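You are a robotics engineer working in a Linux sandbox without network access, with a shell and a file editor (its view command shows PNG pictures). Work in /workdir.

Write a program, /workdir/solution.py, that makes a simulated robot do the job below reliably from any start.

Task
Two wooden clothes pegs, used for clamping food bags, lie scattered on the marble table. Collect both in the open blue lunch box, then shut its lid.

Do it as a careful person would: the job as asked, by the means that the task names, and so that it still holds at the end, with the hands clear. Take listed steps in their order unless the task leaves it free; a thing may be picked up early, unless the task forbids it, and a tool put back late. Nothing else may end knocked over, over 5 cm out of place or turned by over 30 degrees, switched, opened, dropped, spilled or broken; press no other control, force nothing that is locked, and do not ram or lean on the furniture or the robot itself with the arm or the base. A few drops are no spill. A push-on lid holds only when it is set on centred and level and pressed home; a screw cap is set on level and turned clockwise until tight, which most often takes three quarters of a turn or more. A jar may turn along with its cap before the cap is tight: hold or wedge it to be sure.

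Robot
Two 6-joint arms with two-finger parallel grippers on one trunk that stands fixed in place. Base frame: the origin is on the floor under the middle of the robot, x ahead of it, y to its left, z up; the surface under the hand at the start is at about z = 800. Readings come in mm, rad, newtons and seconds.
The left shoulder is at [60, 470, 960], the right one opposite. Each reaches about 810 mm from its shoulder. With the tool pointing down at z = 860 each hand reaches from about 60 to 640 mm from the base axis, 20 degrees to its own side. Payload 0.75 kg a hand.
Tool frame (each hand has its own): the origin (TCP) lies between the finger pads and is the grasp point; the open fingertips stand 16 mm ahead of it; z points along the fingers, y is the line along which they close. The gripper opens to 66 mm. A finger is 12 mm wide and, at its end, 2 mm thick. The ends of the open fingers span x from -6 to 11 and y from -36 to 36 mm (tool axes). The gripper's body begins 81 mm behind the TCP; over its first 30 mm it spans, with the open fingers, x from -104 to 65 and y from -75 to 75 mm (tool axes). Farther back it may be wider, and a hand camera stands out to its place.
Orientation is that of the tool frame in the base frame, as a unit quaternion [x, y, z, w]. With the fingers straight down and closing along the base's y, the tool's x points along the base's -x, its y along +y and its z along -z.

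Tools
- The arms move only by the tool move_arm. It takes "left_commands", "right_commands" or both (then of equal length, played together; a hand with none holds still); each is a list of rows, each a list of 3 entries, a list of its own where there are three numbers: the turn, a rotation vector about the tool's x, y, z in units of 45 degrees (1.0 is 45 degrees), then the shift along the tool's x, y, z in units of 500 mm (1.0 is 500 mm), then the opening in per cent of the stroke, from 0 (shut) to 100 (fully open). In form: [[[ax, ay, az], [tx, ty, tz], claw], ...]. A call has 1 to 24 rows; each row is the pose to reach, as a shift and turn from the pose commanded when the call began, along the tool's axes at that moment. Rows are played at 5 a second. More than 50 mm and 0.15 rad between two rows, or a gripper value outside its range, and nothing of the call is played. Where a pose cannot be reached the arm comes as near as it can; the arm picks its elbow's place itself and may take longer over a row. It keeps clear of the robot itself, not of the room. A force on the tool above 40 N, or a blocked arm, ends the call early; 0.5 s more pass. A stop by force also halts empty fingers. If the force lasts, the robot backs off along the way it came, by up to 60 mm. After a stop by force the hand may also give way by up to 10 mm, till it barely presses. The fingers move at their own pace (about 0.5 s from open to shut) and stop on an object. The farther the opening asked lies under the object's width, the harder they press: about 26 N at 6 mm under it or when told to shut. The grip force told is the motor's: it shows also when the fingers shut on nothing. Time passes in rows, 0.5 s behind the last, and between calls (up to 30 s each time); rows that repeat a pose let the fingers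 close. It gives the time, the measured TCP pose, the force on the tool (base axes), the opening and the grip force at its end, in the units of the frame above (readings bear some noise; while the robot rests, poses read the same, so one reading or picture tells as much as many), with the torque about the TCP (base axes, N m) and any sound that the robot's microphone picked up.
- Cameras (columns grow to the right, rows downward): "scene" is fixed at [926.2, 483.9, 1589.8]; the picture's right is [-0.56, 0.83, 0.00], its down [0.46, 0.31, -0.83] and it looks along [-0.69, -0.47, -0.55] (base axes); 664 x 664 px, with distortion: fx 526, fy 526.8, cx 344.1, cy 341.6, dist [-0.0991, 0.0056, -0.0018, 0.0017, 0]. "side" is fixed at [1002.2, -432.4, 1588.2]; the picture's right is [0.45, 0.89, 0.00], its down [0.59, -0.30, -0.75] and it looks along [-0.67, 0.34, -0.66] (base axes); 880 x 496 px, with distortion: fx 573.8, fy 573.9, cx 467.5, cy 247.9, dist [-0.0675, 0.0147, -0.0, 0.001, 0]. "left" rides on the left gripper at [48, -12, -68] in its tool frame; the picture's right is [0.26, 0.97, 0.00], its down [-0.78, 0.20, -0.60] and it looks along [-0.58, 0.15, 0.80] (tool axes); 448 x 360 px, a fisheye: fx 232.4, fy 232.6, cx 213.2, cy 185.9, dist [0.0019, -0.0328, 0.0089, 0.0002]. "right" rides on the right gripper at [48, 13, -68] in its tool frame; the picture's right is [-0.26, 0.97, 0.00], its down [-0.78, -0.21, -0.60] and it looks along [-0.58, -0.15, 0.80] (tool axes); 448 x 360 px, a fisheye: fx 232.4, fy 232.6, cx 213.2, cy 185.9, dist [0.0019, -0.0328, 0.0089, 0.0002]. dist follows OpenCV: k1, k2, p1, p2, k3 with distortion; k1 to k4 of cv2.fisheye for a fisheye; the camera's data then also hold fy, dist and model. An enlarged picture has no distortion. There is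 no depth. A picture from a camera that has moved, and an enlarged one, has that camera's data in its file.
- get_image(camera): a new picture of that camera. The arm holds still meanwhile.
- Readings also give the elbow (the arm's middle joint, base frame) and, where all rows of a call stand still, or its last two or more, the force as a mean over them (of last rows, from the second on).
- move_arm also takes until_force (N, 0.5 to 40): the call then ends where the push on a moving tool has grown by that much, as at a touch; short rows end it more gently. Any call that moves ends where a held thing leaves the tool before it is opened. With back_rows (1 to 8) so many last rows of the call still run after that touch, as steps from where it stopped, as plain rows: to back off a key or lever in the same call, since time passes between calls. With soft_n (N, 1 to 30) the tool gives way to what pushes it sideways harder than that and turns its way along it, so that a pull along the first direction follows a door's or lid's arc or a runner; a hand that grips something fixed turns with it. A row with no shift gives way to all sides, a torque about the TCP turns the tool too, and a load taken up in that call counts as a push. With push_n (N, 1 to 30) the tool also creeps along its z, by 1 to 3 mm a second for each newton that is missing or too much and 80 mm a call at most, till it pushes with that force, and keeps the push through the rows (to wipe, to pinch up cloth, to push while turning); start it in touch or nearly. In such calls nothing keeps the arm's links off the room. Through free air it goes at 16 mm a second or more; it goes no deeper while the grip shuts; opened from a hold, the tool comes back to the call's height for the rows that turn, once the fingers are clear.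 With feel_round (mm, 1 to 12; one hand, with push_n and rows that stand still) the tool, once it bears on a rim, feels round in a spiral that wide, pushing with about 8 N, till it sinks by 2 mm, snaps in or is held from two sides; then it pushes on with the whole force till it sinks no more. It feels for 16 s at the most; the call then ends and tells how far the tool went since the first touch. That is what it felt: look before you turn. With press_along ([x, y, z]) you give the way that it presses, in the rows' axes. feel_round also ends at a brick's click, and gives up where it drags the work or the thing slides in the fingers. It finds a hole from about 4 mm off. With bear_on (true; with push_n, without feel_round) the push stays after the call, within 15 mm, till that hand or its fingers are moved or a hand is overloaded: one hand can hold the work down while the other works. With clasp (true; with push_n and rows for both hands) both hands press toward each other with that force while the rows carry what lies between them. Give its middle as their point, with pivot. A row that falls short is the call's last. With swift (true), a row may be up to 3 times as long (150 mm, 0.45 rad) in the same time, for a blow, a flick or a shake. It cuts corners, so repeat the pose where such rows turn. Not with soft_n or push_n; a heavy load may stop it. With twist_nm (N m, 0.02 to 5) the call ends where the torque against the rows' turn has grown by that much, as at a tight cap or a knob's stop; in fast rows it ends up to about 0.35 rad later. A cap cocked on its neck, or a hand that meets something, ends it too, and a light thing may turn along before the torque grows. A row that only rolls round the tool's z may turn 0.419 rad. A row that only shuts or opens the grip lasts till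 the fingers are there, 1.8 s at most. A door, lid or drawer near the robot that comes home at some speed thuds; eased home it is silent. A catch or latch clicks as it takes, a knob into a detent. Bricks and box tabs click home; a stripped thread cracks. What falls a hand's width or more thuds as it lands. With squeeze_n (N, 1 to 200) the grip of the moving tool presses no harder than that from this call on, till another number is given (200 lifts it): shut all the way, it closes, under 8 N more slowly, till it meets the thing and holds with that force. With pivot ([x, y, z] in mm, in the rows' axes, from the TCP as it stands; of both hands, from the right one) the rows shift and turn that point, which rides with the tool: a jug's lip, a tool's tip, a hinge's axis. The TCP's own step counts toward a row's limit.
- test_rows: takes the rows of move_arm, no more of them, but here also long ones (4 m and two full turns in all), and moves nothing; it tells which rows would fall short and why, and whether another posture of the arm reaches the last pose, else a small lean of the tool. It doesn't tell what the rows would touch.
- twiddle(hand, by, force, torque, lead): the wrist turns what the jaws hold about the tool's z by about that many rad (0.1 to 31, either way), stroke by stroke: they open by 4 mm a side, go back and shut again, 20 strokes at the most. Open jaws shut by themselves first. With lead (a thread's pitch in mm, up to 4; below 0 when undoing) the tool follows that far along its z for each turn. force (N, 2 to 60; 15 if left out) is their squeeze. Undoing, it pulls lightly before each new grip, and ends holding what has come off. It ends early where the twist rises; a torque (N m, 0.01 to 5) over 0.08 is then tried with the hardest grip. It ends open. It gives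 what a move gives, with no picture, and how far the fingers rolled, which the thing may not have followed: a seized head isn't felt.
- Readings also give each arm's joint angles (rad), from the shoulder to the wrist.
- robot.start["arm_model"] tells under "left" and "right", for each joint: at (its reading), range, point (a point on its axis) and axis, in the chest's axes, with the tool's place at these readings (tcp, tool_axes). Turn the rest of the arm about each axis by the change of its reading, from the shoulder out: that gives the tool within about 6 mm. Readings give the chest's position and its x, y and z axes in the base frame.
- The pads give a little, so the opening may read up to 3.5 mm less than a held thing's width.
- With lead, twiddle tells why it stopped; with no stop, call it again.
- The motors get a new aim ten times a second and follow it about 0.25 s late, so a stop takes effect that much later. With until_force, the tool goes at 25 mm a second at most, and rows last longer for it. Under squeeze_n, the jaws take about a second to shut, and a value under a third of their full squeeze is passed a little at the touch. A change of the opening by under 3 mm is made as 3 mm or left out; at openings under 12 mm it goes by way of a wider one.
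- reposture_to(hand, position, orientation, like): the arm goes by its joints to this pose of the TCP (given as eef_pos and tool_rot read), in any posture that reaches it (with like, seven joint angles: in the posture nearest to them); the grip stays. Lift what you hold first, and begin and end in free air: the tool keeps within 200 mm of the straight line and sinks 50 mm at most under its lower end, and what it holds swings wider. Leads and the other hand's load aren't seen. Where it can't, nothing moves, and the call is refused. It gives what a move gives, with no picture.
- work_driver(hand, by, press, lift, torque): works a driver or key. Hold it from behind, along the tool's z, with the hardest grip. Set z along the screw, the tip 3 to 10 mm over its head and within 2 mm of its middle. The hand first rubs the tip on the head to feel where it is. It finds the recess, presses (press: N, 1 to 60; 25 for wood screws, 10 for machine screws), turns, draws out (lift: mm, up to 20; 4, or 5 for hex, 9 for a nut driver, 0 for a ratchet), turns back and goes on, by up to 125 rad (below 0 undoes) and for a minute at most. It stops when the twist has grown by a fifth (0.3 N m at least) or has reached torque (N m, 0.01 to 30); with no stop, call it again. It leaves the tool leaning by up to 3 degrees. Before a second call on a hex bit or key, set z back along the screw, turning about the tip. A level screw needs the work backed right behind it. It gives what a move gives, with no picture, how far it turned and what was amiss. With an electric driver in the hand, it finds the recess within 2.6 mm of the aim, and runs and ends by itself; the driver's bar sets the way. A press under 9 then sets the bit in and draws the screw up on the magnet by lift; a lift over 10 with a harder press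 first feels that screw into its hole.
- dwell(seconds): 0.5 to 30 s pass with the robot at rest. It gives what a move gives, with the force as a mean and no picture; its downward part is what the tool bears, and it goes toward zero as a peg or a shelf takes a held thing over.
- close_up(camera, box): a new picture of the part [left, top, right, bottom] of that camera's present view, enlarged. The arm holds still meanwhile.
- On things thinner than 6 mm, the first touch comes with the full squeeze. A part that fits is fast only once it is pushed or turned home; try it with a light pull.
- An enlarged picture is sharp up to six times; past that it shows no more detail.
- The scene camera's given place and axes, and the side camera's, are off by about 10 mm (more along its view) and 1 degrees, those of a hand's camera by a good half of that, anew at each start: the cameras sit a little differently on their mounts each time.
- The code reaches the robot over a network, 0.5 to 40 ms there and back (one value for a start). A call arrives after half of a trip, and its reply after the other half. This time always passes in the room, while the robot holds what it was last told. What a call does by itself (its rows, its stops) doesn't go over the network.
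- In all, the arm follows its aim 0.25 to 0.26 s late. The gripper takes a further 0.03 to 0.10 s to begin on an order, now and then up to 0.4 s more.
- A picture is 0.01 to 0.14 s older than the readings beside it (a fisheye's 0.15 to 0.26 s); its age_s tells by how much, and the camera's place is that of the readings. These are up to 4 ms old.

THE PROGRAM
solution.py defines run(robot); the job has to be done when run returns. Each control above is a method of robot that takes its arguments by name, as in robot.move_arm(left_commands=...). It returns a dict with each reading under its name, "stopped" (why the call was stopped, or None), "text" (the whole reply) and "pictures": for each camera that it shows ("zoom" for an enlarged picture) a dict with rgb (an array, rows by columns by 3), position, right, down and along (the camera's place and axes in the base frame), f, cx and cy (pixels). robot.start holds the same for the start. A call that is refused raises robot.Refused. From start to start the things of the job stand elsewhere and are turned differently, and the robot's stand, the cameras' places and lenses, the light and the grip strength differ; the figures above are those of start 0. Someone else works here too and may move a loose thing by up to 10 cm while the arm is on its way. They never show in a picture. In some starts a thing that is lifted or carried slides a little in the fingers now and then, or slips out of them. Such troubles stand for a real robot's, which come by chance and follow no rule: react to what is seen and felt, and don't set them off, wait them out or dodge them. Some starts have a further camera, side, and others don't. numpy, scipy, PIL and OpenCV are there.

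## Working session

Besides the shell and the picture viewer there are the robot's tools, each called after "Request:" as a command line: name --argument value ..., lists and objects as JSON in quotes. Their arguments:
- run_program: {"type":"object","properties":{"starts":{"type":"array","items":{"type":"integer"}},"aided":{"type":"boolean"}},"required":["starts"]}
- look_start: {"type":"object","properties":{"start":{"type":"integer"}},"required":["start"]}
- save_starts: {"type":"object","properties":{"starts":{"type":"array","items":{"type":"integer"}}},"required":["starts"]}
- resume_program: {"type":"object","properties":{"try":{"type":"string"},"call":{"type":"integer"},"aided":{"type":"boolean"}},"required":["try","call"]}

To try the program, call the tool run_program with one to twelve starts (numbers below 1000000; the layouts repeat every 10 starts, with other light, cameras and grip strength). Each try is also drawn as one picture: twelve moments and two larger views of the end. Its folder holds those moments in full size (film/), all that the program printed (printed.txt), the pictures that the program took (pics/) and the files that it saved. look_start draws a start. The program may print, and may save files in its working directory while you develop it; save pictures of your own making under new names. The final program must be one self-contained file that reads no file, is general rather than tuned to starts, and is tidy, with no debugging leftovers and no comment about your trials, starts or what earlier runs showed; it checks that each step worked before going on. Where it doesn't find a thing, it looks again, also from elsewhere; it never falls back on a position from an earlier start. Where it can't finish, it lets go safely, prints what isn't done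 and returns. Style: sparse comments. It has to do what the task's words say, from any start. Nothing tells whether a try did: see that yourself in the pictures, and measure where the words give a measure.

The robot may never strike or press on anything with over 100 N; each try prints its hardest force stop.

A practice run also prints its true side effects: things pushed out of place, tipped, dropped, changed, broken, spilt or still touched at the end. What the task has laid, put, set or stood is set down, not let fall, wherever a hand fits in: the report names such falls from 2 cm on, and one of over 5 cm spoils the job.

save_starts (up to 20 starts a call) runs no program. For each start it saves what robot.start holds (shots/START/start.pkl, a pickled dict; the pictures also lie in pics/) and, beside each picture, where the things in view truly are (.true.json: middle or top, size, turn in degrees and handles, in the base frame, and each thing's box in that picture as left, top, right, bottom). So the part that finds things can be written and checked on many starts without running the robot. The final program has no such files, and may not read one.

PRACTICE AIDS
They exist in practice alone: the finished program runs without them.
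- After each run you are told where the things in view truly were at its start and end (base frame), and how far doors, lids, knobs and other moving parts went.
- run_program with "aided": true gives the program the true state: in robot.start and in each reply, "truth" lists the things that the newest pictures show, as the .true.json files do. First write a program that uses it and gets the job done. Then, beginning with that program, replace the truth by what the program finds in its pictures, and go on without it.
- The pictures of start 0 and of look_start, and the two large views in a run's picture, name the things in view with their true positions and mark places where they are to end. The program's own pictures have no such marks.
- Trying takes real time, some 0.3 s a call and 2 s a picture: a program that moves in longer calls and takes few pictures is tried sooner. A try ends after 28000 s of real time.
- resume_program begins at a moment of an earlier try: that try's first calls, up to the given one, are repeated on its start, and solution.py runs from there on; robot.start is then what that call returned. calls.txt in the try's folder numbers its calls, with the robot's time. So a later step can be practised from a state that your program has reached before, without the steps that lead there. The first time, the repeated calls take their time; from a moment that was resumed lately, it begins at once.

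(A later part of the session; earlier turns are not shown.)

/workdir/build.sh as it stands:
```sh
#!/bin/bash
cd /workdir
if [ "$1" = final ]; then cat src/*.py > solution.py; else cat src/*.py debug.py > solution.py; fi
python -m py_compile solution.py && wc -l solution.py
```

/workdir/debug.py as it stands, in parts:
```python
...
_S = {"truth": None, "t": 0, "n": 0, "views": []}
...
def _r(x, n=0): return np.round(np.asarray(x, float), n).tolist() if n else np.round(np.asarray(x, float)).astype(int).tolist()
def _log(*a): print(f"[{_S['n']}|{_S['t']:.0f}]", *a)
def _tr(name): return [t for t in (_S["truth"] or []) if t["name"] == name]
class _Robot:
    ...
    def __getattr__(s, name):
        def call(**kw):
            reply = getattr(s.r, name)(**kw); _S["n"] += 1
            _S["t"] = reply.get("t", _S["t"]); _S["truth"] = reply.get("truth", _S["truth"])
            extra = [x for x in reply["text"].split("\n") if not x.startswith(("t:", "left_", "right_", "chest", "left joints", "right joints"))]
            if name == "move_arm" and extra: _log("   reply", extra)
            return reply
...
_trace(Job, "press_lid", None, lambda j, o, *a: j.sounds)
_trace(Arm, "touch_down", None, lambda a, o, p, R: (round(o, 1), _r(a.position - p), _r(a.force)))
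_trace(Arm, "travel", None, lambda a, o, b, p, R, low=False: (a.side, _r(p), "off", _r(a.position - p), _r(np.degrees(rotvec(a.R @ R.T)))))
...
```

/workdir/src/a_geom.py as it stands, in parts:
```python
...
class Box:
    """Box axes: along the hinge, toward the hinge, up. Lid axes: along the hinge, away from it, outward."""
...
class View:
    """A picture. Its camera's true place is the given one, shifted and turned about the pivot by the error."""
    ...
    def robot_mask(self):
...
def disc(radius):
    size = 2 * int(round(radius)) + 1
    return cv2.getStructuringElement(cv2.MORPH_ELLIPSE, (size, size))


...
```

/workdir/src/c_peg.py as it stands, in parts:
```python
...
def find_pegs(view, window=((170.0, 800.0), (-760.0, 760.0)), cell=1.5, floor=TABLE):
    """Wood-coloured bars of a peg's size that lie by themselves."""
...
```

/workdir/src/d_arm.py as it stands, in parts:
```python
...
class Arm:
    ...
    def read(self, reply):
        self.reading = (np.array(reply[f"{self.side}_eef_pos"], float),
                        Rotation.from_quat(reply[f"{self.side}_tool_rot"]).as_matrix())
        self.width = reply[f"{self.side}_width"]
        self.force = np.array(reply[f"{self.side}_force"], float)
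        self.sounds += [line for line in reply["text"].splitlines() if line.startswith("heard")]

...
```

Request:
run_program --starts '[6]' --aided true

```text
start 6: the program ran to its end; ended at 149 s after 114 calls; force stops 0; side effects: none; picture: runs/008_start6/film.png
truly, at the start (base frame, mm): clothes peg middle [468.0, 72.0, 805.0], turned -23.0 degrees; lunch box middle [367.0, -124.0, 821.0], turned -50.0 degrees; clothes peg middle [289.0, -427.0, 805.0], turned 162.0 degrees; lunch box lid middle [452.0, -51.0, 910.0], turned to 105.0 degrees (shut 0.0, open 105.0); lolly stick middle [564.0, -335.0, 821.0], turned -87.0 degrees; lolly stick middle [584.0, -335.0, 821.0], turned -92.0 degrees; lolly stick middle [605.0, -335.0, 821.0], turned -88.0 degrees; saucer middle [595.0, -335.0, 810.0], turned -90.0 degrees; lolly stick middle [626.0, -335.0, 821.0], turned -94.0 degrees; teaspoon middle [580.0, -470.0, 807.0], turned 5.0 degrees
truly, at the end (base frame, mm): lunch box middle [364.0, -123.0, 821.0], turned -50.0 degrees; lunch box lid middle [362.0, -125.0, 867.0], turned to -0.0 degrees (shut 0.0, open 105.0); dial middle [570.0, 520.0, 848.0], turned to 0.0 degrees (shut 0.0, open 355.0); teaspoon middle [580.0, -470.0, 807.0], turned 5.0 degrees; lolly stick middle [564.0, -335.0, 821.0], turned -87.0 degrees; lolly stick middle [584.0, -335.0, 821.0], turned -92.0 degrees
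truly, parts that move: lunch box lid turns from 0 (shut) to 105 (open) degrees: 105 at the start, -0 to 105 on the way, -0 at the end; dial turns from 0 (shut) to 355 (open) degrees: 0 at the start, 0 to 0 on the way, 0 at the end
 touch_down -> (np.float64(5.0), [1, 0, 5], [-5, 0, 4])
[69|84] pick -> (('right', 11.1, [2, 0, 13], [265, -416, 892]), [[346.0, -108.0, 809.0], [285.0, -430.0, 874.0]])
[70|88] travel -> ('right', [367, -131, 910], 'off', [1, -4, -3], [-1, 0, 0])
[74|88] locate_box -> [353, -111, 310, 104] q0.96 {'right': 83, 'scene': 102, 'side': 196} true[367, -124, -50] 105.0 right[-13, 5, 1][1.1, 0.4, -0.9]
[74|88] set_down ('right [367, -131, 830] c3.6 tilt8 roll1', [24, -3, 30], 24)
[79|96]    reply ["stopped in row 12 (right hand): the force on the tool changed by as much as was asked; the commanded pose now lies on the row's line, as far along as the tool got"]
[79|96] touch_down -> (np.float64(-8.0), [2, 2, -8], [7, 6, 4])
[81|100] set_down -> (True, [([344.0, -107.0, 809.0], 0), ([377.0, -141.0, 809.0], 0)])
[82|106] travel -> ('right', [297, -154, 1096], 'off', [1, 0, -9], [-1, 1, 0])
[86|107] locate_box -> [349, -112, 309, 104] q0.96 {'right': 126, 'scene': 300, 'side': 233} true[364, -123, -50] 105.0 right[-12, 9, 2][3.6, -0.8, -0.3]
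[86|107] count_in_box -> [([21, 2, 8], -241), ([-24, -8, 8], -264)]
[87|112] travel -> ('right', [299, -544, 1110], 'off', [4, -1, -4], [1, 0, 0])
[89|116] travel -> ('left', [470, 81, 1003], 'off', [-2, 4, 10], [-1, -1, 0])
[93|118] locate_box -> [349, -111, 309, 104] q0.97 {'left': 126, 'scene': 300, 'side': 103} true[364, -123, -50] 105.0 left[-13, 12, 7][1.4, -4.8, -1.4]
[93|118] approach -> left [454, 33, 947] c1.1 tilt42 roll27
[99|126] locate_box -> [351, -110, 310, 2] q0.99 {'scene': 187, 'side': 146} true[364, -123, -50] 2.3
[101|132] travel -> ('left', [299, 544, 1110], 'off', [-2, 3, -7], [-2, 0, 0])
[103|136] travel -> ('right', [320, -136, 973], 'off', [-2, -4, 2], [0, 0, 0])
[107|138] locate_box -> [351, -111, 310, 3] q0.98 {'right': 75, 'scene': 135, 'side': 204} true[364, -123, -50] 2.3 right[-9, 12, 6][5.3, -2.0, -1.5]
[107|138] approach -> right [320, -136, 893] c0.0 tilt0 roll0
[110|144]    reply ['heard: click', "stopped in row 7 (right hand): the force on the tool changed by as much as was asked; the commanded pose now lies on the row's line, as far along as the tool got"]
[110|144] touch_down -> (np.float64(5.3), [0, 0, 5], [-4, -5, -1])
[113|146] locate_box -> [352, -109, 309, 0] q0.99 {'scene': 131, 'side': 204} true[364, -123, -50] -0.0
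[113|146] press_lid -> ['heard: click']
Both pegs are in the lunch box and its lid is shut.
[114|149] travel -> ('right', [299, -544, 1110], 'off', [7, 0, -2], [1, 1, 1])
```

```bash
cd /workdir && cut -c1-230 runs/008_start6/printed.txt | head -42
```

```text
[0|0] locate_box -> [354, -116, 310, 104] q0.99 {'scene': 163, 'right': 84, 'left': 108, 'side': 236} true[367, -124, -50] 105.0 right[-2, 6, -2][1.2, -0.5, -1.2] left[-4, 6, 8][-2.1, -0.3, -2.4]
[2|8] travel -> ('left', [299, 544, 1110], 'off', [3, 2, -5], [-2, 1, 0])
[3|11] travel -> ('right', [297, -159, 1096], 'off', [-1, -4, 0], [-1, 0, -1])
[7|12] locate_box -> [353, -112, 310, 104] q0.98 {'right': 202, 'scene': 297, 'side': 237} true[367, -124, -50] 105.0 right[-9, 12, 6][2.7, -0.1, 0.1]
[9|12] locate_box -> [353, -112, 310, 104] q0.98 {'scene': 301, 'side': 236} true[367, -124, -50] 105.0
[9|12] find_peg -> [457, 84] 156 L71 k0.99 err[-11, 12, 0] -1
[9|12] choose_grasp -> left [460, 86, 819] c9.6 tilt14 roll14
[10|16] travel -> ('right', [299, -544, 1110], 'off', [4, 0, -3], [0, 0, 0])
[12|21] travel -> ('left', [296, 18, 1072], 'off', [-3, 4, 4], [0, 0, 0])
[16|22] locate_box -> [353, -112, 310, 104] q0.98 {'left': 180, 'scene': 305, 'side': 235} true[367, -124, -50] 105.0 left[-16, 11, 13][-1.1, -3.7, -3.1]
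[18|26] travel -> ('left', [468, 105, 899], 'off', [1, -1, 9], [-1, 0, 0])
[23|28] locate_box -> [352, -112, 310, 104] q0.98 {'left': 107, 'scene': 306, 'side': 87} true[367, -124, -50] 105.0 left[-12, 14, 9][0.4, -4.4, -2.6]
[23|28] sight -> [460, 88] 156 L72 k1.00 err[-8, 16, 0] -1
[27|33] sight -> [461, 87] 156 L74 k0.98 err[-7, 15, 0] -1
[29|35]    reply ["stopped in row 6 (left hand): the force on the tool changed by as much as was asked; the commanded pose now lies on the row's line, as far along as the tool got"]
[30|37]    reply ["stopped in row 5 (left hand): the force on the tool changed by as much as was asked; the commanded pose now lies on the row's line, as far along as the tool got"]
[30|37] touch_down -> (np.float64(12.0), [2, 4, 12], [-13, 8, -2])
[32|40] pick -> (('left', 11.1, [2, 0, 17], [468, 109, 881]), [[471.0, 89.0, 856.0], [289.0, -427.0, 805.0]])
[35|48] travel -> ('left', [302, -74, 908], 'off', [2, -1, 10], [0, -1, 0])
[39|49] locate_box -> [353, -111, 310, 104] q0.98 {'left': 79, 'scene': 184, 'side': 195} true[367, -124, -50] 105.0 left[-15, 8, 11][-1.4, -3.9, -5.1]
[39|49] set_down ('left [332, -92, 828] c7.1 tilt24 roll22', [-28, -4, 28], 20)
[43|55]    reply ["stopped in row 5 (left hand): the force on the tool changed by as much as was asked; the commanded pose now lies on the row's line, as far along as the tool got"]
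[44|56]    reply ["stopped in row 4 (left hand): the force on the tool changed by as much as was asked; the commanded pose now lies on the row's line, as far along as the tool got"]
[44|56] touch_down -> (np.float64(10.5), [-7, 2, 10], [5, -12, 1])
[46|59] set_down -> (True, [([346.0, -108.0, 809.0], 0), ([289.0, -427.0, 805.0], 0)])
[47|62] travel -> ('left', [297, 19, 1072], 'off', [1, -2, -9], [1, 0, 0])
[51|64] locate_box -> [353, -112, 310, 104] q0.97 {'left': 147, 'scene': 306, 'side': 236} true[367, -124, -50] 105.0 left[-17, 10, 12][-0.8, -4.0, -3.3]
[51|64] count_in_box -> [([-26, -6, 8], -265)]
[53|64] locate_box -> [353, -112, 310, 104] q0.97 {'scene': 305, 'side': 236} true[367, -124, -50] 105.0
[53|64] find_peg -> [271, -416] 162 L71 k0.99 err[-18, 11, 0] 0
[53|64] choose_grasp -> right [271, -416, 818] c3.6 tilt7 roll2
[55|70] travel -> ('left', [299, 544, 1110], 'off', [-4, 2, -3], [-2, 0, -1])
[56|72] travel -> ('right', [271, -416, 898], 'off', [2, 1, -1], [0, 1, 0])
[61|74] locate_box -> [353, -112, 310, 104] q0.97 {'scene': 302, 'side': 237} true[367, -124, -50] 105.0 right[-9, 12, 6][2.7, -0.1, 0.1]
[61|74] sight -> [269, -411] 163 L68 k0.90 err[-20, 16, 0] 1
[65|78] sight -> [269, -413] 163 L65 k0.71 err[-20, 14, 0] 1
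[67|81]    reply ["stopped in row 6 (right hand): the force on the tool changed by as much as was asked; the commanded pose now lies on the row's line, as far along as the tool got"]
[67|81] touch_down -> (np.float64(5.0), [1, 0, 5], [-5, 0, 4])
[69|84] pick -> (('right', 11.1, [2, 0, 13], [265, -416, 892]), [[346.0, -108.0, 809.0], [285.0, -430.0, 874.0]])
[70|88] travel -> ('right', [367, -131, 910], 'off', [1, -4, -3], [-1, 0, 0])
[74|88] locate_box -> [353, -111, 310, 104] q0.96 {'right': 83, 'scene': 102, 'side': 196} true[367, -124, -50] 105.0 right[-13, 5, 1][1.1, 0.4, -0.9]
[74|88] set_down ('right [367, -131, 830] c3.6 tilt8 roll1', [24, -3, 30], 24)
```

View /workdir/runs/008_start6/film.png

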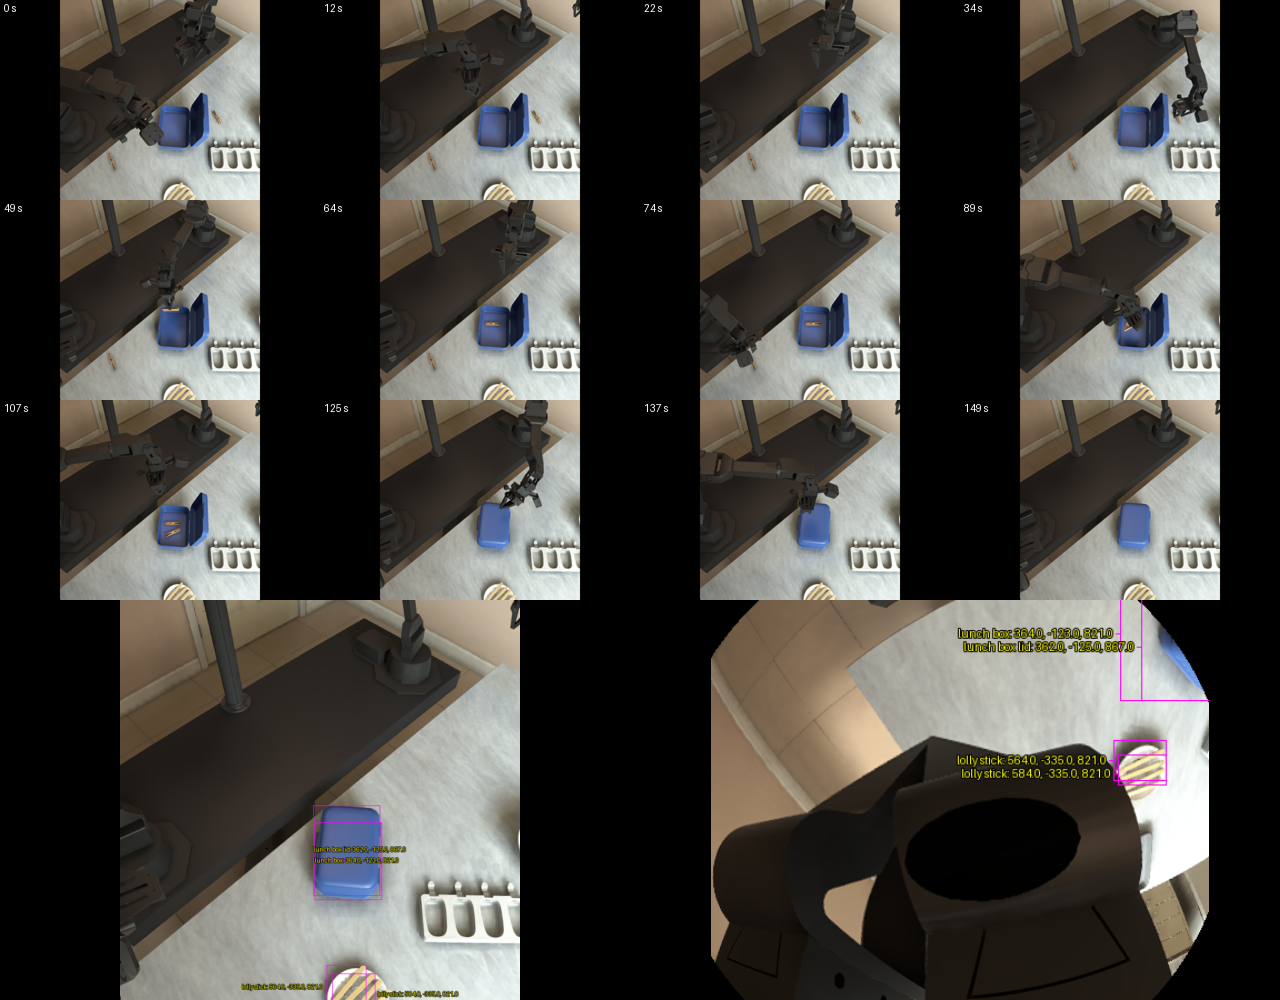

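```bash
cd /workdir && python - <<'EOF'
s=open('debug.py').read()
s=s.replace('''def _log(*a): print(f"[{_S['n']}|{_S['t']:.0f}]", *a)''','''def _log(*a):
    with open("log.txt", "a") as f: print(f"[{_S['n']}|{_S['t']:.0f}]", *a, file=f)''')
s=s.replace('''_log("   reply", extra)''','''_log("   reply", [x.replace("the force on the tool changed by as much as was asked; the commanded pose now lies on the row's line, as far along as the tool got", "touch") for x in extra])''')
s=s.replace('''(round(o, 1), _r(a.position - p), _r(a.force))''','''(_r(a.position - p), "read", _r(a.reading[0][2] - p[2]), "F", _r(a.force))''')
open('debug.py','w').write(s)
EOF
./build.sh
```

```text
1340 solution.py
```

Request:
run_program --starts '[10,11,12,13,14,15,17,18,19]' --aided true

```text
start 10: the program ran to its end; ended at 134 s after 118 calls; force stops 0; side effects: none; picture: runs/009_start10/film.png
truly, at the start (base frame, mm): clothes peg middle [404.0, -16.0, 805.0], turned 146.0 degrees; lunch box middle [334.0, -299.0, 821.0], turned 158.0 degrees; clothes peg middle [435.0, -495.0, 805.0], turned 129.0 degrees; lunch box lid middle [292.0, -402.0, 910.0], turned to 105.0 degrees (shut 0.0, open 105.0); dial middle [570.0, 420.0, 848.0], turned to 0.0 degrees (shut 0.0, open 355.0); kitchen timer middle [570.0, 420.0, 817.0], turned -102.0 degrees; banana middle [550.0, 580.0, 819.0], turned -78.0 degrees; lolly stick middle [564.0, -435.0, 821.0], turned -87.0 degrees; lolly stick middle [584.0, -435.0, 821.0], turned -92.0 degrees; lolly stick middle [605.0, -435.0, 821.0], turned -88.0 degrees; saucer middle [595.0, -435.0, 810.0], turned -90.0 degrees; lolly stick middle [626.0, -435.0, 821.0], turned -94.0 degrees; milk jug middle [700.0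, 610.0, 850.0], turned 110.0 degrees
truly, at the end (base frame, mm): clothes peg middle [355.0, -307.0, 809.0], turned -25.0 degrees; lunch box middle [335.0, -296.0, 821.0], turned 156.0 degrees; lunch box lid middle [336.0, -294.0, 867.0], turned to -0.0 degrees (shut 0.0, open 105.0); banana middle [550.0, 580.0, 819.0], turned -78.0 degrees; dial middle [570.0, 420.0, 848.0], turned to 0.0 degrees (shut 0.0, open 355.0); lolly stick middle [564.0, -435.0, 821.0], turned -87.0 degrees; kitchen timer middle [570.0, 420.0, 817.0], turned -102.0 degrees; lolly stick middle [584.0, -435.0, 821.0], turned -92.0 degrees; teaspoon middle [580.0, -570.0, 807.0], turned 5.0 degrees; lolly stick middle [605.0, -435.0, 821.0], turned -88.0 degrees; saucer middle [595.0, -435.0, 810.0], turned -90.0 degrees; lolly stick middle [626.0, -435.0, 821.0], turned -94.0 degrees
truly, parts that move: lunch box lid turns from 0 (shut) to 105 (open) degrees: 105 at the start, -0 to 105 on the way, -0 at the end; dial turns from 0 (shut) to 355 (open) degrees: 0 at the start, 0 to 0 on the way, 0 at the end
Both pegs are in the lunch box and its lid is shut.

start 11: the program ran to its end; ended at 211 s after 216 calls; force stops 0; side effects: none; picture: runs/009_start11/film.png
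truly, at the start (base frame, mm): clothes peg middle [456.0, 343.0, 805.0], turned -41.0 degrees; lunch box middle [437.0, -56.0, 821.0], turned -7.0 degrees; clothes peg middle [465.0, -248.0, 805.0], turned 72.0 degrees; lunch box lid middle [451.0, 55.0, 910.0], turned to 105.0 degrees (shut 0.0, open 105.0)
truly, at the end (base frame, mm): lunch box middle [430.0, -56.0, 821.0], turned -9.0 degrees; lunch box lid middle [429.0, -59.0, 867.0], turned to -0.0 degrees (shut 0.0, open 105.0)
truly, parts that move: lunch box lid turns from 0 (shut) to 105 (open) degrees: 105 at the start, -0 to 105 on the way, -0 at the end; linen drawer slides from 0 (shut) to 340 (open) mm: 0 at the start, 0 to 0 on the way, 0 at the end; cutlery drawer slides from 0 (shut) to 340 (open) mm: 0 at the start, 0 to 0 on the way, 0 at the end; dial turns from 0 (shut) to 355 (open) degrees: 0 at the start, 0 to 0 on the way, 0 at the end
Both pegs are in the lunch box and its lid is shut.

start 12: the program ran to its end; ended at 140 s after 113 calls; force stops 0; side effects: none; picture: runs/009_start12/film.png
truly, at the start (base frame, mm): clothes peg middle [445.0, 291.0, 805.0], turned -137.0 degrees; lunch box middle [411.0, -50.0, 821.0], turned -111.0 degrees; clothes peg middle [484.0, -251.0, 805.0], turned -37.0 degrees; lunch box lid middle [516.0, -90.0, 910.0], turned to 105.0 degrees (shut 0.0, open 105.0); lolly stick middle [614.0, -335.0, 821.0], turned -87.0 degrees; linen drawer middle [507.0, -245.0, 698.0], slid to 0.0 (shut 0.0, open 340.0)
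truly, at the end (base frame, mm): clothes peg middle [438.0, -8.0, 809.0], turned 92.0 degrees; lunch box middle [412.0, -50.0, 821.0], turned -111.0 degrees; clothes peg middle [406.0, -70.0, 809.0], turned 69.0 degrees; lunch box lid middle [409.0, -49.0, 867.0], turned to -0.0 degrees (shut 0.0, open 105.0); dial middle [620.0, 520.0, 848.0], turned to 0.0 degrees (shut 0.0, open 355.0); kitchen timer middle [620.0, 520.0, 817.0], turned -102.0 degrees; banana middle [600.0, 680.0, 819.0], turned -78.0 degrees
truly, parts that move: lunch box lid turns from 0 (shut) to 105 (open) degrees: 105 at the start, -0 to 105 on the way, -0 at the end; linen drawer slides from 0 (shut) to 340 (open) mm: 0 at the start, 0 to 0 on the way, 0 at the end; dial turns from 0 (shut) to 355 (open) degrees: 0 at the start, 0 to 0 on the way, 0 at the end
Both pegs are in the lunch box and its lid is shut.

start 13: the program ran to its end; ended at 142 s after 116 calls; force stops 0; side effects: none; picture: runs/009_start13/film.png
truly, at the start (base frame, mm): clothes peg middle [386.0, 278.0, 805.0], turned 167.0 degrees; lunch box middle [346.0, 3.0, 821.0], turned 158.0 degrees; clothes peg middle [472.0, -180.0, 805.0], turned 158.0 degrees; lunch box lid middle [304.0, -101.0, 910.0], turned to 105.0 degrees (shut 0.0, open 105.0)
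truly, at the end (base frame, mm): lunch box middle [349.0, 5.0, 821.0], turned 158.0 degrees; lunch box lid middle [350.0, 7.0, 867.0], turned to -0.0 degrees (shut 0.0, open 105.0); dial middle [570.0, 470.0, 848.0], turned to 0.0 degrees (shut 0.0, open 355.0); banana middle [550.0, 630.0, 819.0], turned -78.0 degrees; kitchen timer middle [570.0, 470.0, 817.0], turned -102.0 degrees; lolly stick middle [564.0, -385.0, 821.0], turned -87.0 degrees; teaspoon middle [580.0, -520.0, 807.0], turned 5.0 degrees; lolly stick middle [584.0, -385.0, 821.0], turned -92.0 degrees
truly, parts that move: lunch box lid turns from 0 (shut) to 105 (open) degrees: 105 at the start, -0 to 105 on the way, -0 at the end; dial turns from 0 (shut) to 355 (open) degrees: 0 at the start, 0 to 0 on the way, 0 at the end
Both pegs are in the lunch box and its lid is shut.

start 14: the program ran to its end; ended at 160 s after 121 calls; force stops 0; side effects: none; picture: runs/009_start14/film.png
truly, at the start (base frame, mm): clothes peg middle [279.0, 256.0, 805.0], turned 171.0 degrees; lunch box middle [367.0, 106.0, 821.0], turned -146.0 degrees; clothes peg middle [456.0, -158.0, 805.0], turned 114.0 degrees; lunch box lid middle [430.0, 14.0, 910.0], turned to 105.0 degrees (shut 0.0, open 105.0)
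truly, at the end (base frame, mm): lunch box middle [365.0, 106.0, 821.0], turned -144.0 degrees; lunch box lid middle [363.0, 108.0, 867.0], turned to -0.0 degrees (shut 0.0, open 105.0); dial middle [570.0, 520.0, 848.0], turned to 0.0 degrees (shut 0.0, open 355.0); kitchen timer middle [570.0, 520.0, 817.0], turned -102.0 degrees; banana middle [550.0, 680.0, 819.0], turned -78.0 degrees; teaspoon middle [580.0, -470.0, 807.0], turned 5.0 degrees; lolly stick middle [564.0, -335.0, 821.0], turned -87.0 degrees; lolly stick middle [584.0, -335.0, 821.0], turned -92.0 degrees
truly, parts that move: lunch box lid turns from 0 (shut) to 105 (open) degrees: 105 at the start, -0 to 105 on the way, -0 at the end; dial turns from 0 (shut) to 355 (open) degrees: 0 at the start, 0 to 0 on the way, 0 at the end
Both pegs are in the lunch box and its lid is shut.

start 15: the program ran to its end; ended at 156 s after 129 calls; force stops 0; side effects: none; picture: runs/009_start15/film.png
truly, at the start (base frame, mm): clothes peg middle [561.0, 273.0, 805.0], turned -91.0 degrees; lunch box middle [432.0, 150.0, 821.0], turned 93.0 degrees; clothes peg middle [460.0, -39.0, 805.0], turned -8.0 degrees; lunch box lid middle [320.0, 144.0, 910.0], turned to 105.0 degrees (shut 0.0, open 105.0); dial middle [620.0, 470.0, 848.0], turned to 0.0 degrees (shut 0.0, open 355.0)
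truly, at the end (base frame, mm): lunch box middle [435.0, 149.0, 821.0], turned 93.0 degrees; lunch box lid middle [437.0, 149.0, 867.0], turned to -0.0 degrees (shut 0.0, open 105.0); dial middle [620.0, 470.0, 848.0], turned to 0.0 degrees (shut 0.0, open 355.0); kitchen timer middle [620.0, 470.0, 817.0], turned -102.0 degrees
truly, parts that move: lunch box lid turns from 0 (shut) to 105 (open) degrees: 105 at the start, -0 to 105 on the way, -0 at the end; dial turns from 0 (shut) to 355 (open) degrees: 0 at the start, 0 to 0 on the way, 0 at the end; cutlery drawer slides from 0 (shut) to 340 (open) mm: 0 at the start, 0 to 0 on the way, 0 at the end
Both pegs are in the lunch box and its lid is shut.

start 17: the program ran to its end; ended at 154 s after 130 calls; force stops 0; side effects: none; picture: runs/009_start17/film.png
truly, at the start (base frame, mm): clothes peg middle [537.0, 56.0, 805.0], turned 132.0 degrees; lunch box middle [439.0, -128.0, 821.0], turned 109.0 degrees; clothes peg middle [358.0, -337.0, 805.0], turned -176.0 degrees; lunch box lid middle [334.0, -165.0, 910.0], turned to 105.0 degrees (shut 0.0, open 105.0); lolly stick middle [614.0, -435.0, 821.0], turned -87.0 degrees; lolly stick middle [634.0, -435.0, 821.0], turned -92.0 degrees
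truly, at the end (base frame, mm): clothes peg middle [448.0, -113.0, 809.0], turned 111.0 degrees; lunch box middle [441.0, -127.0, 821.0], turned 110.0 degrees; lunch box lid middle [443.0, -126.0, 867.0], turned to -0.0 degrees (shut 0.0, open 105.0); lolly stick middle [614.0, -435.0, 821.0], turned -87.0 degrees
truly, parts that move: lunch box lid turns from 0 (shut) to 105 (open) degrees: 105 at the start, -0 to 105 on the way, -0 at the end; dial turns from 0 (shut) to 355 (open) degrees: 0 at the start, 0 to 0 on the way, 0 at the end; linen drawer slides from 0 (shut) to 340 (open) mm: 0 at the start, 0 to 0 on the way, 0 at the end
Both pegs are in the lunch box and its lid is shut.

start 18: the program ran to its end; ended at 151 s after 119 calls; force stops 0; side effects: none; picture: runs/009_start18/film.png
truly, at the start (base frame, mm): clothes peg middle [432.0, 292.0, 805.0], turned -101.0 degrees; lunch box middle [421.0, 19.0, 821.0], turned 39.0 degrees; clothes peg middle [468.0, -217.0, 805.0], turned -51.0 degrees; lunch box lid middle [351.0, 106.0, 910.0], turned to 105.0 degrees (shut 0.0, open 105.0)
truly, at the end (base frame, mm): lunch box middle [421.0, 19.0, 821.0], turned 39.0 degrees; lunch box lid middle [423.0, 17.0, 867.0], turned to -0.0 degrees (shut 0.0, open 105.0); dial middle [620.0, 520.0, 848.0], turned to 0.0 degrees (shut 0.0, open 355.0); kitchen timer middle [620.0, 520.0, 817.0], turned -102.0 degrees; banana middle [600.0, 680.0, 819.0], turned -78.0 degrees
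truly, parts that move: lunch box lid turns from 0 (shut) to 105 (open) degrees: 105 at the start, -0 to 105 on the way, -0 at the end; dial turns from 0 (shut) to 355 (open) degrees: 0 at the start, 0 to 0 on the way, 0 at the end
Both pegs are in the lunch box and its lid is shut.

start 19: the program ran to its end; ended at 197 s after 165 calls; force stops 0; side effects: none; picture: runs/009_start19/film.png
truly, at the start (base frame, mm): clothes peg middle [380.0, 153.0, 805.0], turned -83.0 degrees; lunch box middle [465.0, -11.0, 821.0], turned -88.0 degrees; clothes peg middle [419.0, -174.0, 805.0], turned -11.0 degrees; lunch box lid middle [577.0, -8.0, 910.0], turned to 105.0 degrees (shut 0.0, open 105.0)
truly, at the end (base frame, mm): clothes peg middle [463.0, 35.0, 809.0], turned -163.0 degrees; lunch box middle [465.0, -5.0, 821.0], turned -89.0 degrees; clothes peg middle [477.0, -26.0, 809.0], turned 89.0 degrees; lunch box lid middle [462.0, -5.0, 867.0], turned to -0.0 degrees (shut 0.0, open 105.0)
truly, parts that move: lunch box lid turns from 0 (shut) to 105 (open) degrees: 105 at the start, -0 to 105 on the way, -0 at the end; dial turns from 0 (shut) to 355 (open) degrees: 0 at the start, 0 to 0 on the way, 0 at the end; linen drawer slides from 0 (shut) to 340 (open) mm: 0 at the start, 0 to 0 on the way, 0 at the end
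solution.py:1308: RuntimeWarning: invalid value encountered in arccos
  return f"{p.arm.side} {_r(pos)} c{p.cost:.1f} tilt{np.degrees(np.arccos(-p.R[2, 2])):.0f} roll{np.degrees(np.arcsin(abs(p.R[2, 1]))):.0f}"
Both pegs are in the lunch box and its lid is shut.
```

```bash
cd /workdir && grep -v "travel\|reply \['stopped in row [0-9]* (.* hand): touch'\]" runs/009_start11/log.txt | sed "s/{[^}]*}//; s/locate_box ->/B/" | cut -c1-200
```

```text
[0|0] B [440, -53, -6, 103] q0.98  true[437, -56, -7] 105.0 right[2, 2, 0][-1.9, -3.5, 2.9] left[0, 7, -1][1.4, -1.4, -1.6]
[6|12] B [439, -48, -6, 104] q0.98  true[437, -56, -7] 105.0 right[4, 8, -4][-1.8, -3.3, 3.2]
[8|12] B [439, -48, -6, 104] q0.97  true[437, -56, -7] 105.0
[8|12] find_peg -> [472, -240] 73 L71 k1.00 err[7, 8, 0] 1
[8|12] choose_grasp -> right [472, -238, 817] c2.5 tilt0 roll0
[14|18] B [439, -50, -6, 104] q0.97  true[437, -56, -7] 105.0 right[3, 12, -5][-2.9, -2.2, 4.6]
[14|18] sight -> [470, -240] 72 L71 k0.99 err[5, 8, 0] 0
[18|22] sight -> None
[19|23] pick -> (None, [[456.0, 343.0, 805.0], [465.0, -248.0, 805.0]])
[21|23] B [439, -49, -6, 104] q0.97  true[437, -56, -7] 105.0
[21|23] find_peg -> [472, -240] 73 L71 k1.00 err[7, 8, 0] 1
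[21|23] choose_grasp -> right [472, -238, 817] c2.3 tilt0 roll0
[27|27] B [439, -49, -6, 104] q0.97  true[437, -56, -7] 105.0 right[4, 13, -6][-3.0, -1.9, 5.0]
[27|27] sight -> [470, -239] 72 L71 k0.99 err[5, 9, 0] 0
[31|31] sight -> None
[32|32] pick -> (None, [[456.0, 343.0, 805.0], [465.0, -248.0, 805.0]])
[34|32] B [439, -49, -6, 104] q0.97  true[437, -56, -7] 105.0
[34|32] find_peg -> [472, -240] 73 L71 k1.00 err[7, 8, 0] 1
[34|32] choose_grasp -> right [472, -238, 817] c2.4 tilt0 roll0
[40|36] B [439, -49, -6, 104] q0.97  true[437, -56, -7] 105.0 right[5, 14, -6][-3.0, -1.7, 5.2]
[40|36] sight -> [471, -239] 73 L71 k0.99 err[6, 9, 0] 1
[44|40] sight -> None
[45|41] pick -> (None, [[456.0, 343.0, 805.0], [465.0, -248.0, 805.0]])
[47|41] B [439, -49, -6, 104] q0.97  true[437, -56, -7] 105.0
[47|41] find_peg -> [472, -240] 73 L71 k1.00 err[7, 8, 0] 1
[47|41] choose_grasp -> right [472, -238, 817] c2.4 tilt0 roll0
[53|45] B [439, -49, -6, 104] q0.97  true[437, -56, -7] 105.0 right[6, 14, -6][-2.9, -1.7, 5.4]
[53|45] sight -> [471, -238] 73 L70 k0.99 err[6, 10, 0] 1
[57|49] sight -> None
[58|50] pick -> (None, [[456.0, 343.0, 805.0], [465.0, -248.0, 805.0]])
[60|50] B [439, -49, -6, 104] q0.97  true[437, -56, -7] 105.0
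[60|50] find_peg -> [472, -240] 73 L72 k1.00 err[7, 8, 0] 1
[60|50] choose_grasp -> right [472, -238, 817] c2.4 tilt0 roll0
[66|54] B [439, -49, -6, 104] q0.97  true[437, -56, -7] 105.0 right[6, 14, -7][-2.8, -1.6, 5.4]
[66|54] sight -> [472, -238] 73 L70 k0.98 err[7, 10, 0] 1
[70|58] sight -> None
[71|60] pick -> (None, [[456.0, 343.0, 805.0], [465.0, -248.0, 805.0]])
[73|60] B [439, -49, -6, 104] q0.97  true[437, -56, -7] 105.0
[73|60] find_peg -> [472, -240] 73 L71 k1.00 err[7, 8, 0] 1
[73|60] choose_grasp -> right [472, -238, 817] c2.3 tilt0 roll0
[79|64] B [439, -49, -6, 104] q0.97  true[437, -56, -7] 105.0 right[7, 14, -7][-2.7, -1.5, 5.5]
[79|64] sight -> [472, -238] 73 L70 k0.97 err[7, 10, 0] 1
[83|67] sight -> None
[84|68] pick -> (None, [[456.0, 343.0, 805.0], [465.0, -248.0, 805.0]])
[86|68] B [439, -49, -6, 104] q0.97  true[437, -56, -7] 105.0
[86|68] find_peg -> [472, -240] 73 L72 k1.00 err[7, 8, 0] 1
[86|68] choose_grasp -> right [472, -238, 817] c2.3 tilt0 roll0
[92|73] B [439, -49, -6, 104] q0.97  true[437, -56, -7] 105.0 right[7, 14, -8][-2.6, -1.4, 5.7]
[92|73] sight -> [472, -238] 73 L70 k0.97 err[7, 10, 0] 1
[96|76] sight -> None
[97|78] pick -> (None, [[456.0, 343.0, 805.0], [465.0, -248.0, 805.0]])
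[99|78] B [439, -49, -6, 104] q0.97  true[437, -56, -7] 105.0
[99|78] find_peg -> [472, -240] 73 L71 k1.00 err[7, 8, 0] 1
[99|78] choose_grasp -> right [472, -238, 817] c2.4 tilt0 roll0
[105|82] B [439, -49, -6, 104] q0.97  true[437, -56, -7] 105.0 right[8, 14, -8][-2.5, -1.4, 5.7]
[105|82] sight -> [473, -238] 73 L70 k0.97 err[8, 10, 0] 1
[109|86] sight -> None
[110|87] pick -> (None, [[456.0, 343.0, 805.0], [465.0, -248.0, 805.0]])
[112|87] B [439, -49, -6, 104] q0.97  true[437, -56, -7] 105.0
[112|87] find_peg -> [472, -240] 73 L71 k1.00 err[7, 8, 0] 1
[112|87] choose_grasp -> right [472, -238, 817] c2.4 tilt0 roll0
[118|90] B [439, -49, -6, 104] q0.97  true[437, -56, -7] 105.0 right[8, 14, -8][-2.4, -1.3, 5.7]
[118|90] sight -> [472, -238] 73 L70 k0.96 err[7, 10, 0] 1
[122|94] sight -> [473, -239] 73 L69 k0.95 err[8, 9, 0] 1
[124|98] touch_down -> ([1, 1, -8], 'read', 1, 'F', [-4, -2, 0])
[126|101] pick -> (('right', 11.0, [3, 0, 12], [470, -239, 882]), [[456.0, 343.0, 805.0], [463.0, -252.0, 878.0]])
[131|106] B [439, -48, -6, 104] q0.97  true[437, -56, -7] 105.0 right[5, 15, -10][-2.4, -0.0, 6.2]
[131|106] set_down ('right [464, -51, 820] c2.3 tilt8 roll8', [25, 0, 20], 22)
[135|112] touch_down -> ([4, 1, -6], 'read', 4, 'F', [6, 6, 0])
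[137|116] set_down -> (True, [([456.0, 343.0, 805.0], 0), ([463.0, -64.0, 809.0], 0)])
[142|119] B [437, -52, -7, 104] q0.96  true[436, -60, -8] 105.0 right[8, 12, -5][-2.6, -2.8, 4.0]
[142|119] count_in_box -> [([33, 1, 8], 180)]
[144|119] B [437, -52, -7, 104] q0.95  true[436, -60, -8] 105.0
[144|119] find_peg -> [457, 350] 139 L70 k0.98 err[1, 7, 0] 0
[144|119] choose_grasp -> left [457, 349, 818] c10.3 tilt7 roll2
[152|130] B [437, -52, -7, 104] q0.96  true[436, -60, -8] 105.0 left[4, 7, 5][2.7, -1.0, -1.7]
[159|136] B [437, -52, -7, 104] q0.95  true[436, -60, -8] 105.0 left[4, 7, 5][2.7, -1.0, -1.7]
[159|136] sight -> [463, 355] 141 L73 k1.00 err[7, 12, 0] 2
[163|140] sight -> [462, 353] 141 L74 k0.96 err[6, 10, 0] 2
[165|143] touch_down -> ([1, 0, 4], 'read', -1, 'F', [-6, 0, 0])
[167|146] pick -> (('left', 11.0, [3, 0, 13], [458, 354, 886]), [[454.0, 347.0, 868.0], [463.0, -64.0, 809.0]])
[174|154] B [437, -52, -7, 104] q0.95  true[436, -60, -8] 105.0 left[5, 7, 2][2.9, -0.1, -2.0]
[174|154] set_down ('left [410, -50, 826] c9.2 tilt24 roll24', [-27, -1, 26], 18)
[178|161] touch_down -> ([0, -2, -3], 'read', -5, 'F', [12, -28, 2])
[180|164] set_down -> (True, [([413.0, -51.0, 809.0], 0), ([463.0, -63.0, 809.0], 0)])
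[185|168] B [431, -49, -8, 104] q0.95  true[429, -57, -9] 105.0 left[7, 7, 3][2.6, -0.9, -1.5]
[185|168] count_in_box -> [([-16, 1, 8], 90), ([41, -1, 8], 178)]
[192|175] B [431, -50, -8, 104] q0.96  true[429, -57, -9] 105.0 left[6, 8, 4][2.9, -0.7, -1.8]
[192|175] approach -> left [454, 118, 950] c0.5 tilt42 roll42
[199|185] B [432, -50, -7, 3] q1.00  true[429, -57, -9] 2.6
[208|198] B [432, -50, -7, 3] q0.99  true[429, -57, -9] 2.6 right[7, 13, -5][-2.4, -2.5, 4.4]
[208|198] approach -> right [427, -91, 893] c0.0 tilt0 roll0
[211|204]    reply ['heard: click', 'stopped in row 9 (right hand): touch']
[211|204] touch_down -> ([-1, -2, -3], 'read', 2, 'F', [-9, -10, -4])
[214|206] B [432, -49, -7, 0] q0.99  true[430, -56, -9] -0.0
[214|206] press_lid -> ['heard: click']
```

```bash
cd /workdir && cat >> dev.py <<'EOF'
def load_views(run):
    return [(n,View(**d),Box(*b),t) for n,d,b,t in pickle.load(open(f'/workdir/runs/{run}/views.pkl','rb'))]
def sheet(ims,cols,W,out,labels=None):
    ims=[cv2.resize(np.ascontiguousarray(i),(W,int(W*i.shape[0]/i.shape[1])),interpolation=cv2.INTER_AREA) for i in ims]
    for k,i in enumerate(ims):
        if labels: cv2.putText(i,str(labels[k]),(3,14),0,0.45,(0,255,255),1)
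    H=max(i.shape[0] for i in ims); ims=[cv2.copyMakeBorder(i,0,H-i.shape[0],0,0,0) for i in ims]
    while len(ims)%cols: ims.append(ims[0]*0)
    cv2.imwrite(out,np.vstack([np.hstack(ims[i:i+cols]) for i in range(0,len(ims),cols)]))
EOF
export OMP_NUM_THREADS=1 OPENBLAS_NUM_THREADS=1; python - <<'EOF'
from dev import *
ims=[];lab=[]
for n,v,b,t in load_views('009_start11'):
    if n in(12,18,122,163):
        im=v.rgb[:,:,::-1].copy(); m=v.robot_mask(); im[m&~cv2.erode(m.astype(np.uint8),disc(1)).astype(bool)]=(0,255,0)
        ims.append(im); lab.append(n); print(n,[p for p in find_pegs(v,((380,540),(-320,420)),1.0)])
sheet(ims,2,448,'v/a.png',lab)
EOF
grep -h "sight\|touch_down" runs/009_start1[02-9]/log.txt | cut -c1-90 | awk '{printf "%s   ", $0; if (NR%2==0) print ""}' | sed 's/touch_down ->/TD/g; s/sight ->/S/g'
```

```text
12 [Peg(position=array([ 469.52467602, -239.96185406,  805.        ]), yaw=np.float64(1.258123028424972), length=np.float64(70.59437819997075), likeness=0.9884009951808066, whole=np.True_)]
18 [Peg(position=array([ 469.65662628, -240.38692131,  805.        ]), yaw=np.float64(1.2526651296045295), length=np.float64(70.90239313200486), likeness=0.3962767579832219, whole=np.False_)]
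122 [Peg(position=array([ 472.69507028, -239.02244712,  805.        ]), yaw=np.float64(1.2718194196530204), length=np.float64(69.45995014305794), likeness=0.955009068054954, whole=np.True_)]
163 [Peg(position=array([461.99420312, 352.78981512, 805.        ]), yaw=np.float64(2.4569932396106484), length=np.float64(74.11729195060946), likeness=0.9656126754484001, whole=np.True_)]
[14|17] S [415, -9] 146 L73 k1.00 err[11, 7, 0] -0   [18|21] S None   
[27|26] S [496, -66] 144 L74 k0.98 err[11, 8, 0] 0   [31|30] S [494, -67] 145 L73 k0.99 err[9, 7, 0] 1   
[33|34] TD ([-1, 1, -3], 'read', 2, 'F', [-4, -5, -2])   [44|52] TD ([2, 0, -8], 'read', -4, 'F', [1, 0, 0])   
[60|66] S [430, -485] 131 L73 k0.99 err[-5, 10, 0] 2   [64|70] S [432, -486] 131 L75 k0.91 err[-3, 9, 0] 2   
[66|74] TD ([2, -2, -5], 'read', -1, 'F', [-2, 1, 0])   [85|95] TD ([2, 1, 16], 'read', 22, 'F', [2, 1, -3])   
[114|129] TD ([1, 2, -1], 'read', -1, 'F', [-1, -1, 1])   [16|21] S [482, -251] 143 L72 k1.00 err[-2, 0, 0] 0   
[20|25] S [482, -253] 143 L73 k0.99 err[-2, -2, 0] 0   [22|28] TD ([3, -3, 4], 'read', -1, 'F', [3, 0, 2])   
[36|46] TD ([3, 0, -6], 'read', -7, 'F', [5, 6, -2])   [59|71] S [436, 314] 41 L73 k1.00 err[-9, 23, 0] -2   
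[63|75] S [440, 311] 40 L75 k0.92 err[-5, 20, 0] -3   [66|79] TD ([0, 1, 12], 'read', 0, 'F', [1, -1, 1])   
[78|95] TD ([-4, 2, 10], 'read', 5, 'F', [12, -20, 2])   [108|132] TD ([-1, 2, -2], 'read', -3, 'F', [2, 0, 0])   
[15|19] S [386, 282] 165 L69 k0.95 err[0, 4, 0] -2   [19|23] S [386, 281] 166 L69 k0.92 err[0, 3, 0] -1   
[22|27] TD ([0, 0, 9], 'read', 0, 'F', [-4, 3, 1])   [33|40] TD ([0, -4, 5], 'read', -4, 'F', [-3, 6, -3])   
[57|64] S [478, -182] 157 L69 k0.96 err[6, -2, 0] -1   [61|68] S [477, -183] 157 L70 k0.96 err[5, -3, 0] -1   
[63|71] TD ([1, -1, 3], 'read', 1, 'F', [-3, -2, 1])   [78|92] TD ([-3, -2, 6], 'read', 3, 'F', [-5, -9, -2])   
[111|135] TD ([-2, -1, 4], 'read', -1, 'F', [-8, 11, -3])   [23|33] S [455, -150] 116 L65 k0.73 err[-1, 8, 0] 2   
[27|37] S [458, -153] 116 L64 k0.59 err[2, 5, 0] 2   [30|42] TD ([0, 2, 9], 'read', -1, 'F', [-1, -1, 1])   
[44|62] TD ([1, 3, -4], 'read', -14, 'F', [5, 13, 0])   [62|80] S [275, 268] 173 L70 k0.98 err[-4, 12, 0] 2   
[66|85] S [276, 268] 173 L71 k0.99 err[-3, 12, 0] 2   [69|89] TD ([1, -1, 8], 'read', 0, 'F', [-2, 0, 4])   
[80|102] TD ([1, -3, 4], 'read', -2, 'F', [2, -4, 1])   [112|148] TD ([0, 0, 15], 'read', 4, 'F', [-6, 6, -2])   
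[15|20] S [554, 283] 89 L70 k0.97 err[-7, 10, 0] -0   [22|29] S [552, 286] 90 L70 k0.98 err[-9, 13, 0] 1   
[29|39] S [555, 287] 89 L70 k0.97 err[-6, 14, 0] 0   [33|43] S [555, 286] 89 L70 k0.98 err[-6, 13, 0] 0   
[35|47] TD ([1, 0, -2], 'read', -2, 'F', [-6, 3, -1])   [46|61] TD ([0, -1, -7], 'read', -7, 'F', [8, -8, 4])   
[62|75] S [449, -31] 172 L72 k1.00 err[-11, 8, 0] -0   [66|80] S [446, -29] 171 L71 k1.00 err[-14, 10, 0] -1   
[68|82] TD ([-1, 6, 4], 'read', 0, 'F', [5, -5, -3])   [79|91] S [440, -27] 175 L68 k0.91 err[-23, 11, 0] -0   
[83|97] S [440, -27] 175 L69 k0.92 err[-23, 11, 0] -0   [85|100] TD ([0, -2, 0], 'read', 1, 'F', [-2, 3, 1])   
[97|116] TD ([1, -3, -9], 'read', -6, 'F', [4, -3, 1])   [125|150] TD ([2, -1, -1], 'read', -3, 'F', [-1, 1, 0])   
[22|29] S [537, 58] 132 L67 k0.87 err[0, 2, 0] -0   [26|33] S None   
[35|39] S [580, -10] 131 L71 k1.00 err[3, -2, 0] -1   [39|43] S [581, -10] 130 L74 k0.98 err[4, -2, 0] -2   
[41|46] TD ([-6, 4, 5], 'read', 0, 'F', [15, -15, 0])   [53|61] TD ([-2, 4, -12], 'read', 0, 'F', [12, -16, -1])   
[71|79] S [353, -347] 4 L70 k0.99 err[-5, -10, 0] -0   [75|83] S [358, -340] 5 L72 k1.00 err[0, -3, 0] 1   
[77|86] TD ([-1, -2, -2], 'read', 2, 'F', [3, 0, 8])   [90|103] TD ([1, 0, -11], 'read', -5, 'F', [1, 2, 2])   
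[118|139] TD ([0, 0, -1], 'read', 4, 'F', [-10, -8, -1])   [22|30] S [474, -212] 131 L73 k0.99 err[6, 5, 0] 2   
[26|34] S [472, -211] 132 L74 k0.97 err[4, 6, 0] 3   [28|37] TD ([1, 0, 4], 'read', 0, 'F', [1, 2, 3])   
[39|51] TD ([1, -5, -1], 'read', -6, 'F', [-11, -12, -2])   [56|68] S [422, 302] 79 L72 k1.00 err[-10, 10, 0] 0   
[60|72] S [421, 302] 79 L74 k0.97 err[-11, 10, 0] 0   [63|76] TD ([1, -2, 8], 'read', -1, 'F', [0, 0, 1])   
[80|100] TD ([-2, 5, 15], 'read', 10, 'F', [3, -4, 1])   [114|144] TD ([0, -1, 4], 'read', -1, 'F', [-13, -17, -4])   
[14|19] S [421, -175] 170 L70 k0.97 err[2, -1, 0] 1   [18|23] S None   
[27|30] S [324, -142] 170 L69 k0.94 err[-4, 4, 0] 2   [31|33] S [324, -143] 170 L69 k0.92 err[-4, 3, 0] 2   
[33|37] TD ([-1, 2, -1], 'read', 0, 'F', [1, 1, 4])   [44|51] TD ([-6, -1, 2], 'read', 3, 'F', [-3, -5, -3])   
[65|72] S [378, 160] 97 L74 k0.97 err[-2, 7, 0] 0   [69|76] S None   
[85|95] S [379, 159] 97 L75 k0.96 err[-1, 6, 0] -0   [89|99] S None   
[105|118] S [378, 159] 97 L74 k0.98 err[-2, 6, 0] -0   [109|122] S [378, 158] 96 L75 k0.93 err[-2, 5, 0] -1   
[112|126] TD ([0, -1, 12], 'read', 0, 'F', [0, 0, 1])   [124|140] TD ([-2, -3, 3], 'read', -8, 'F', [8, -12, 3])   
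[155|184] TD ([-2, 0, 2], 'read', 5, 'F', [-12, -15, -4])   
```

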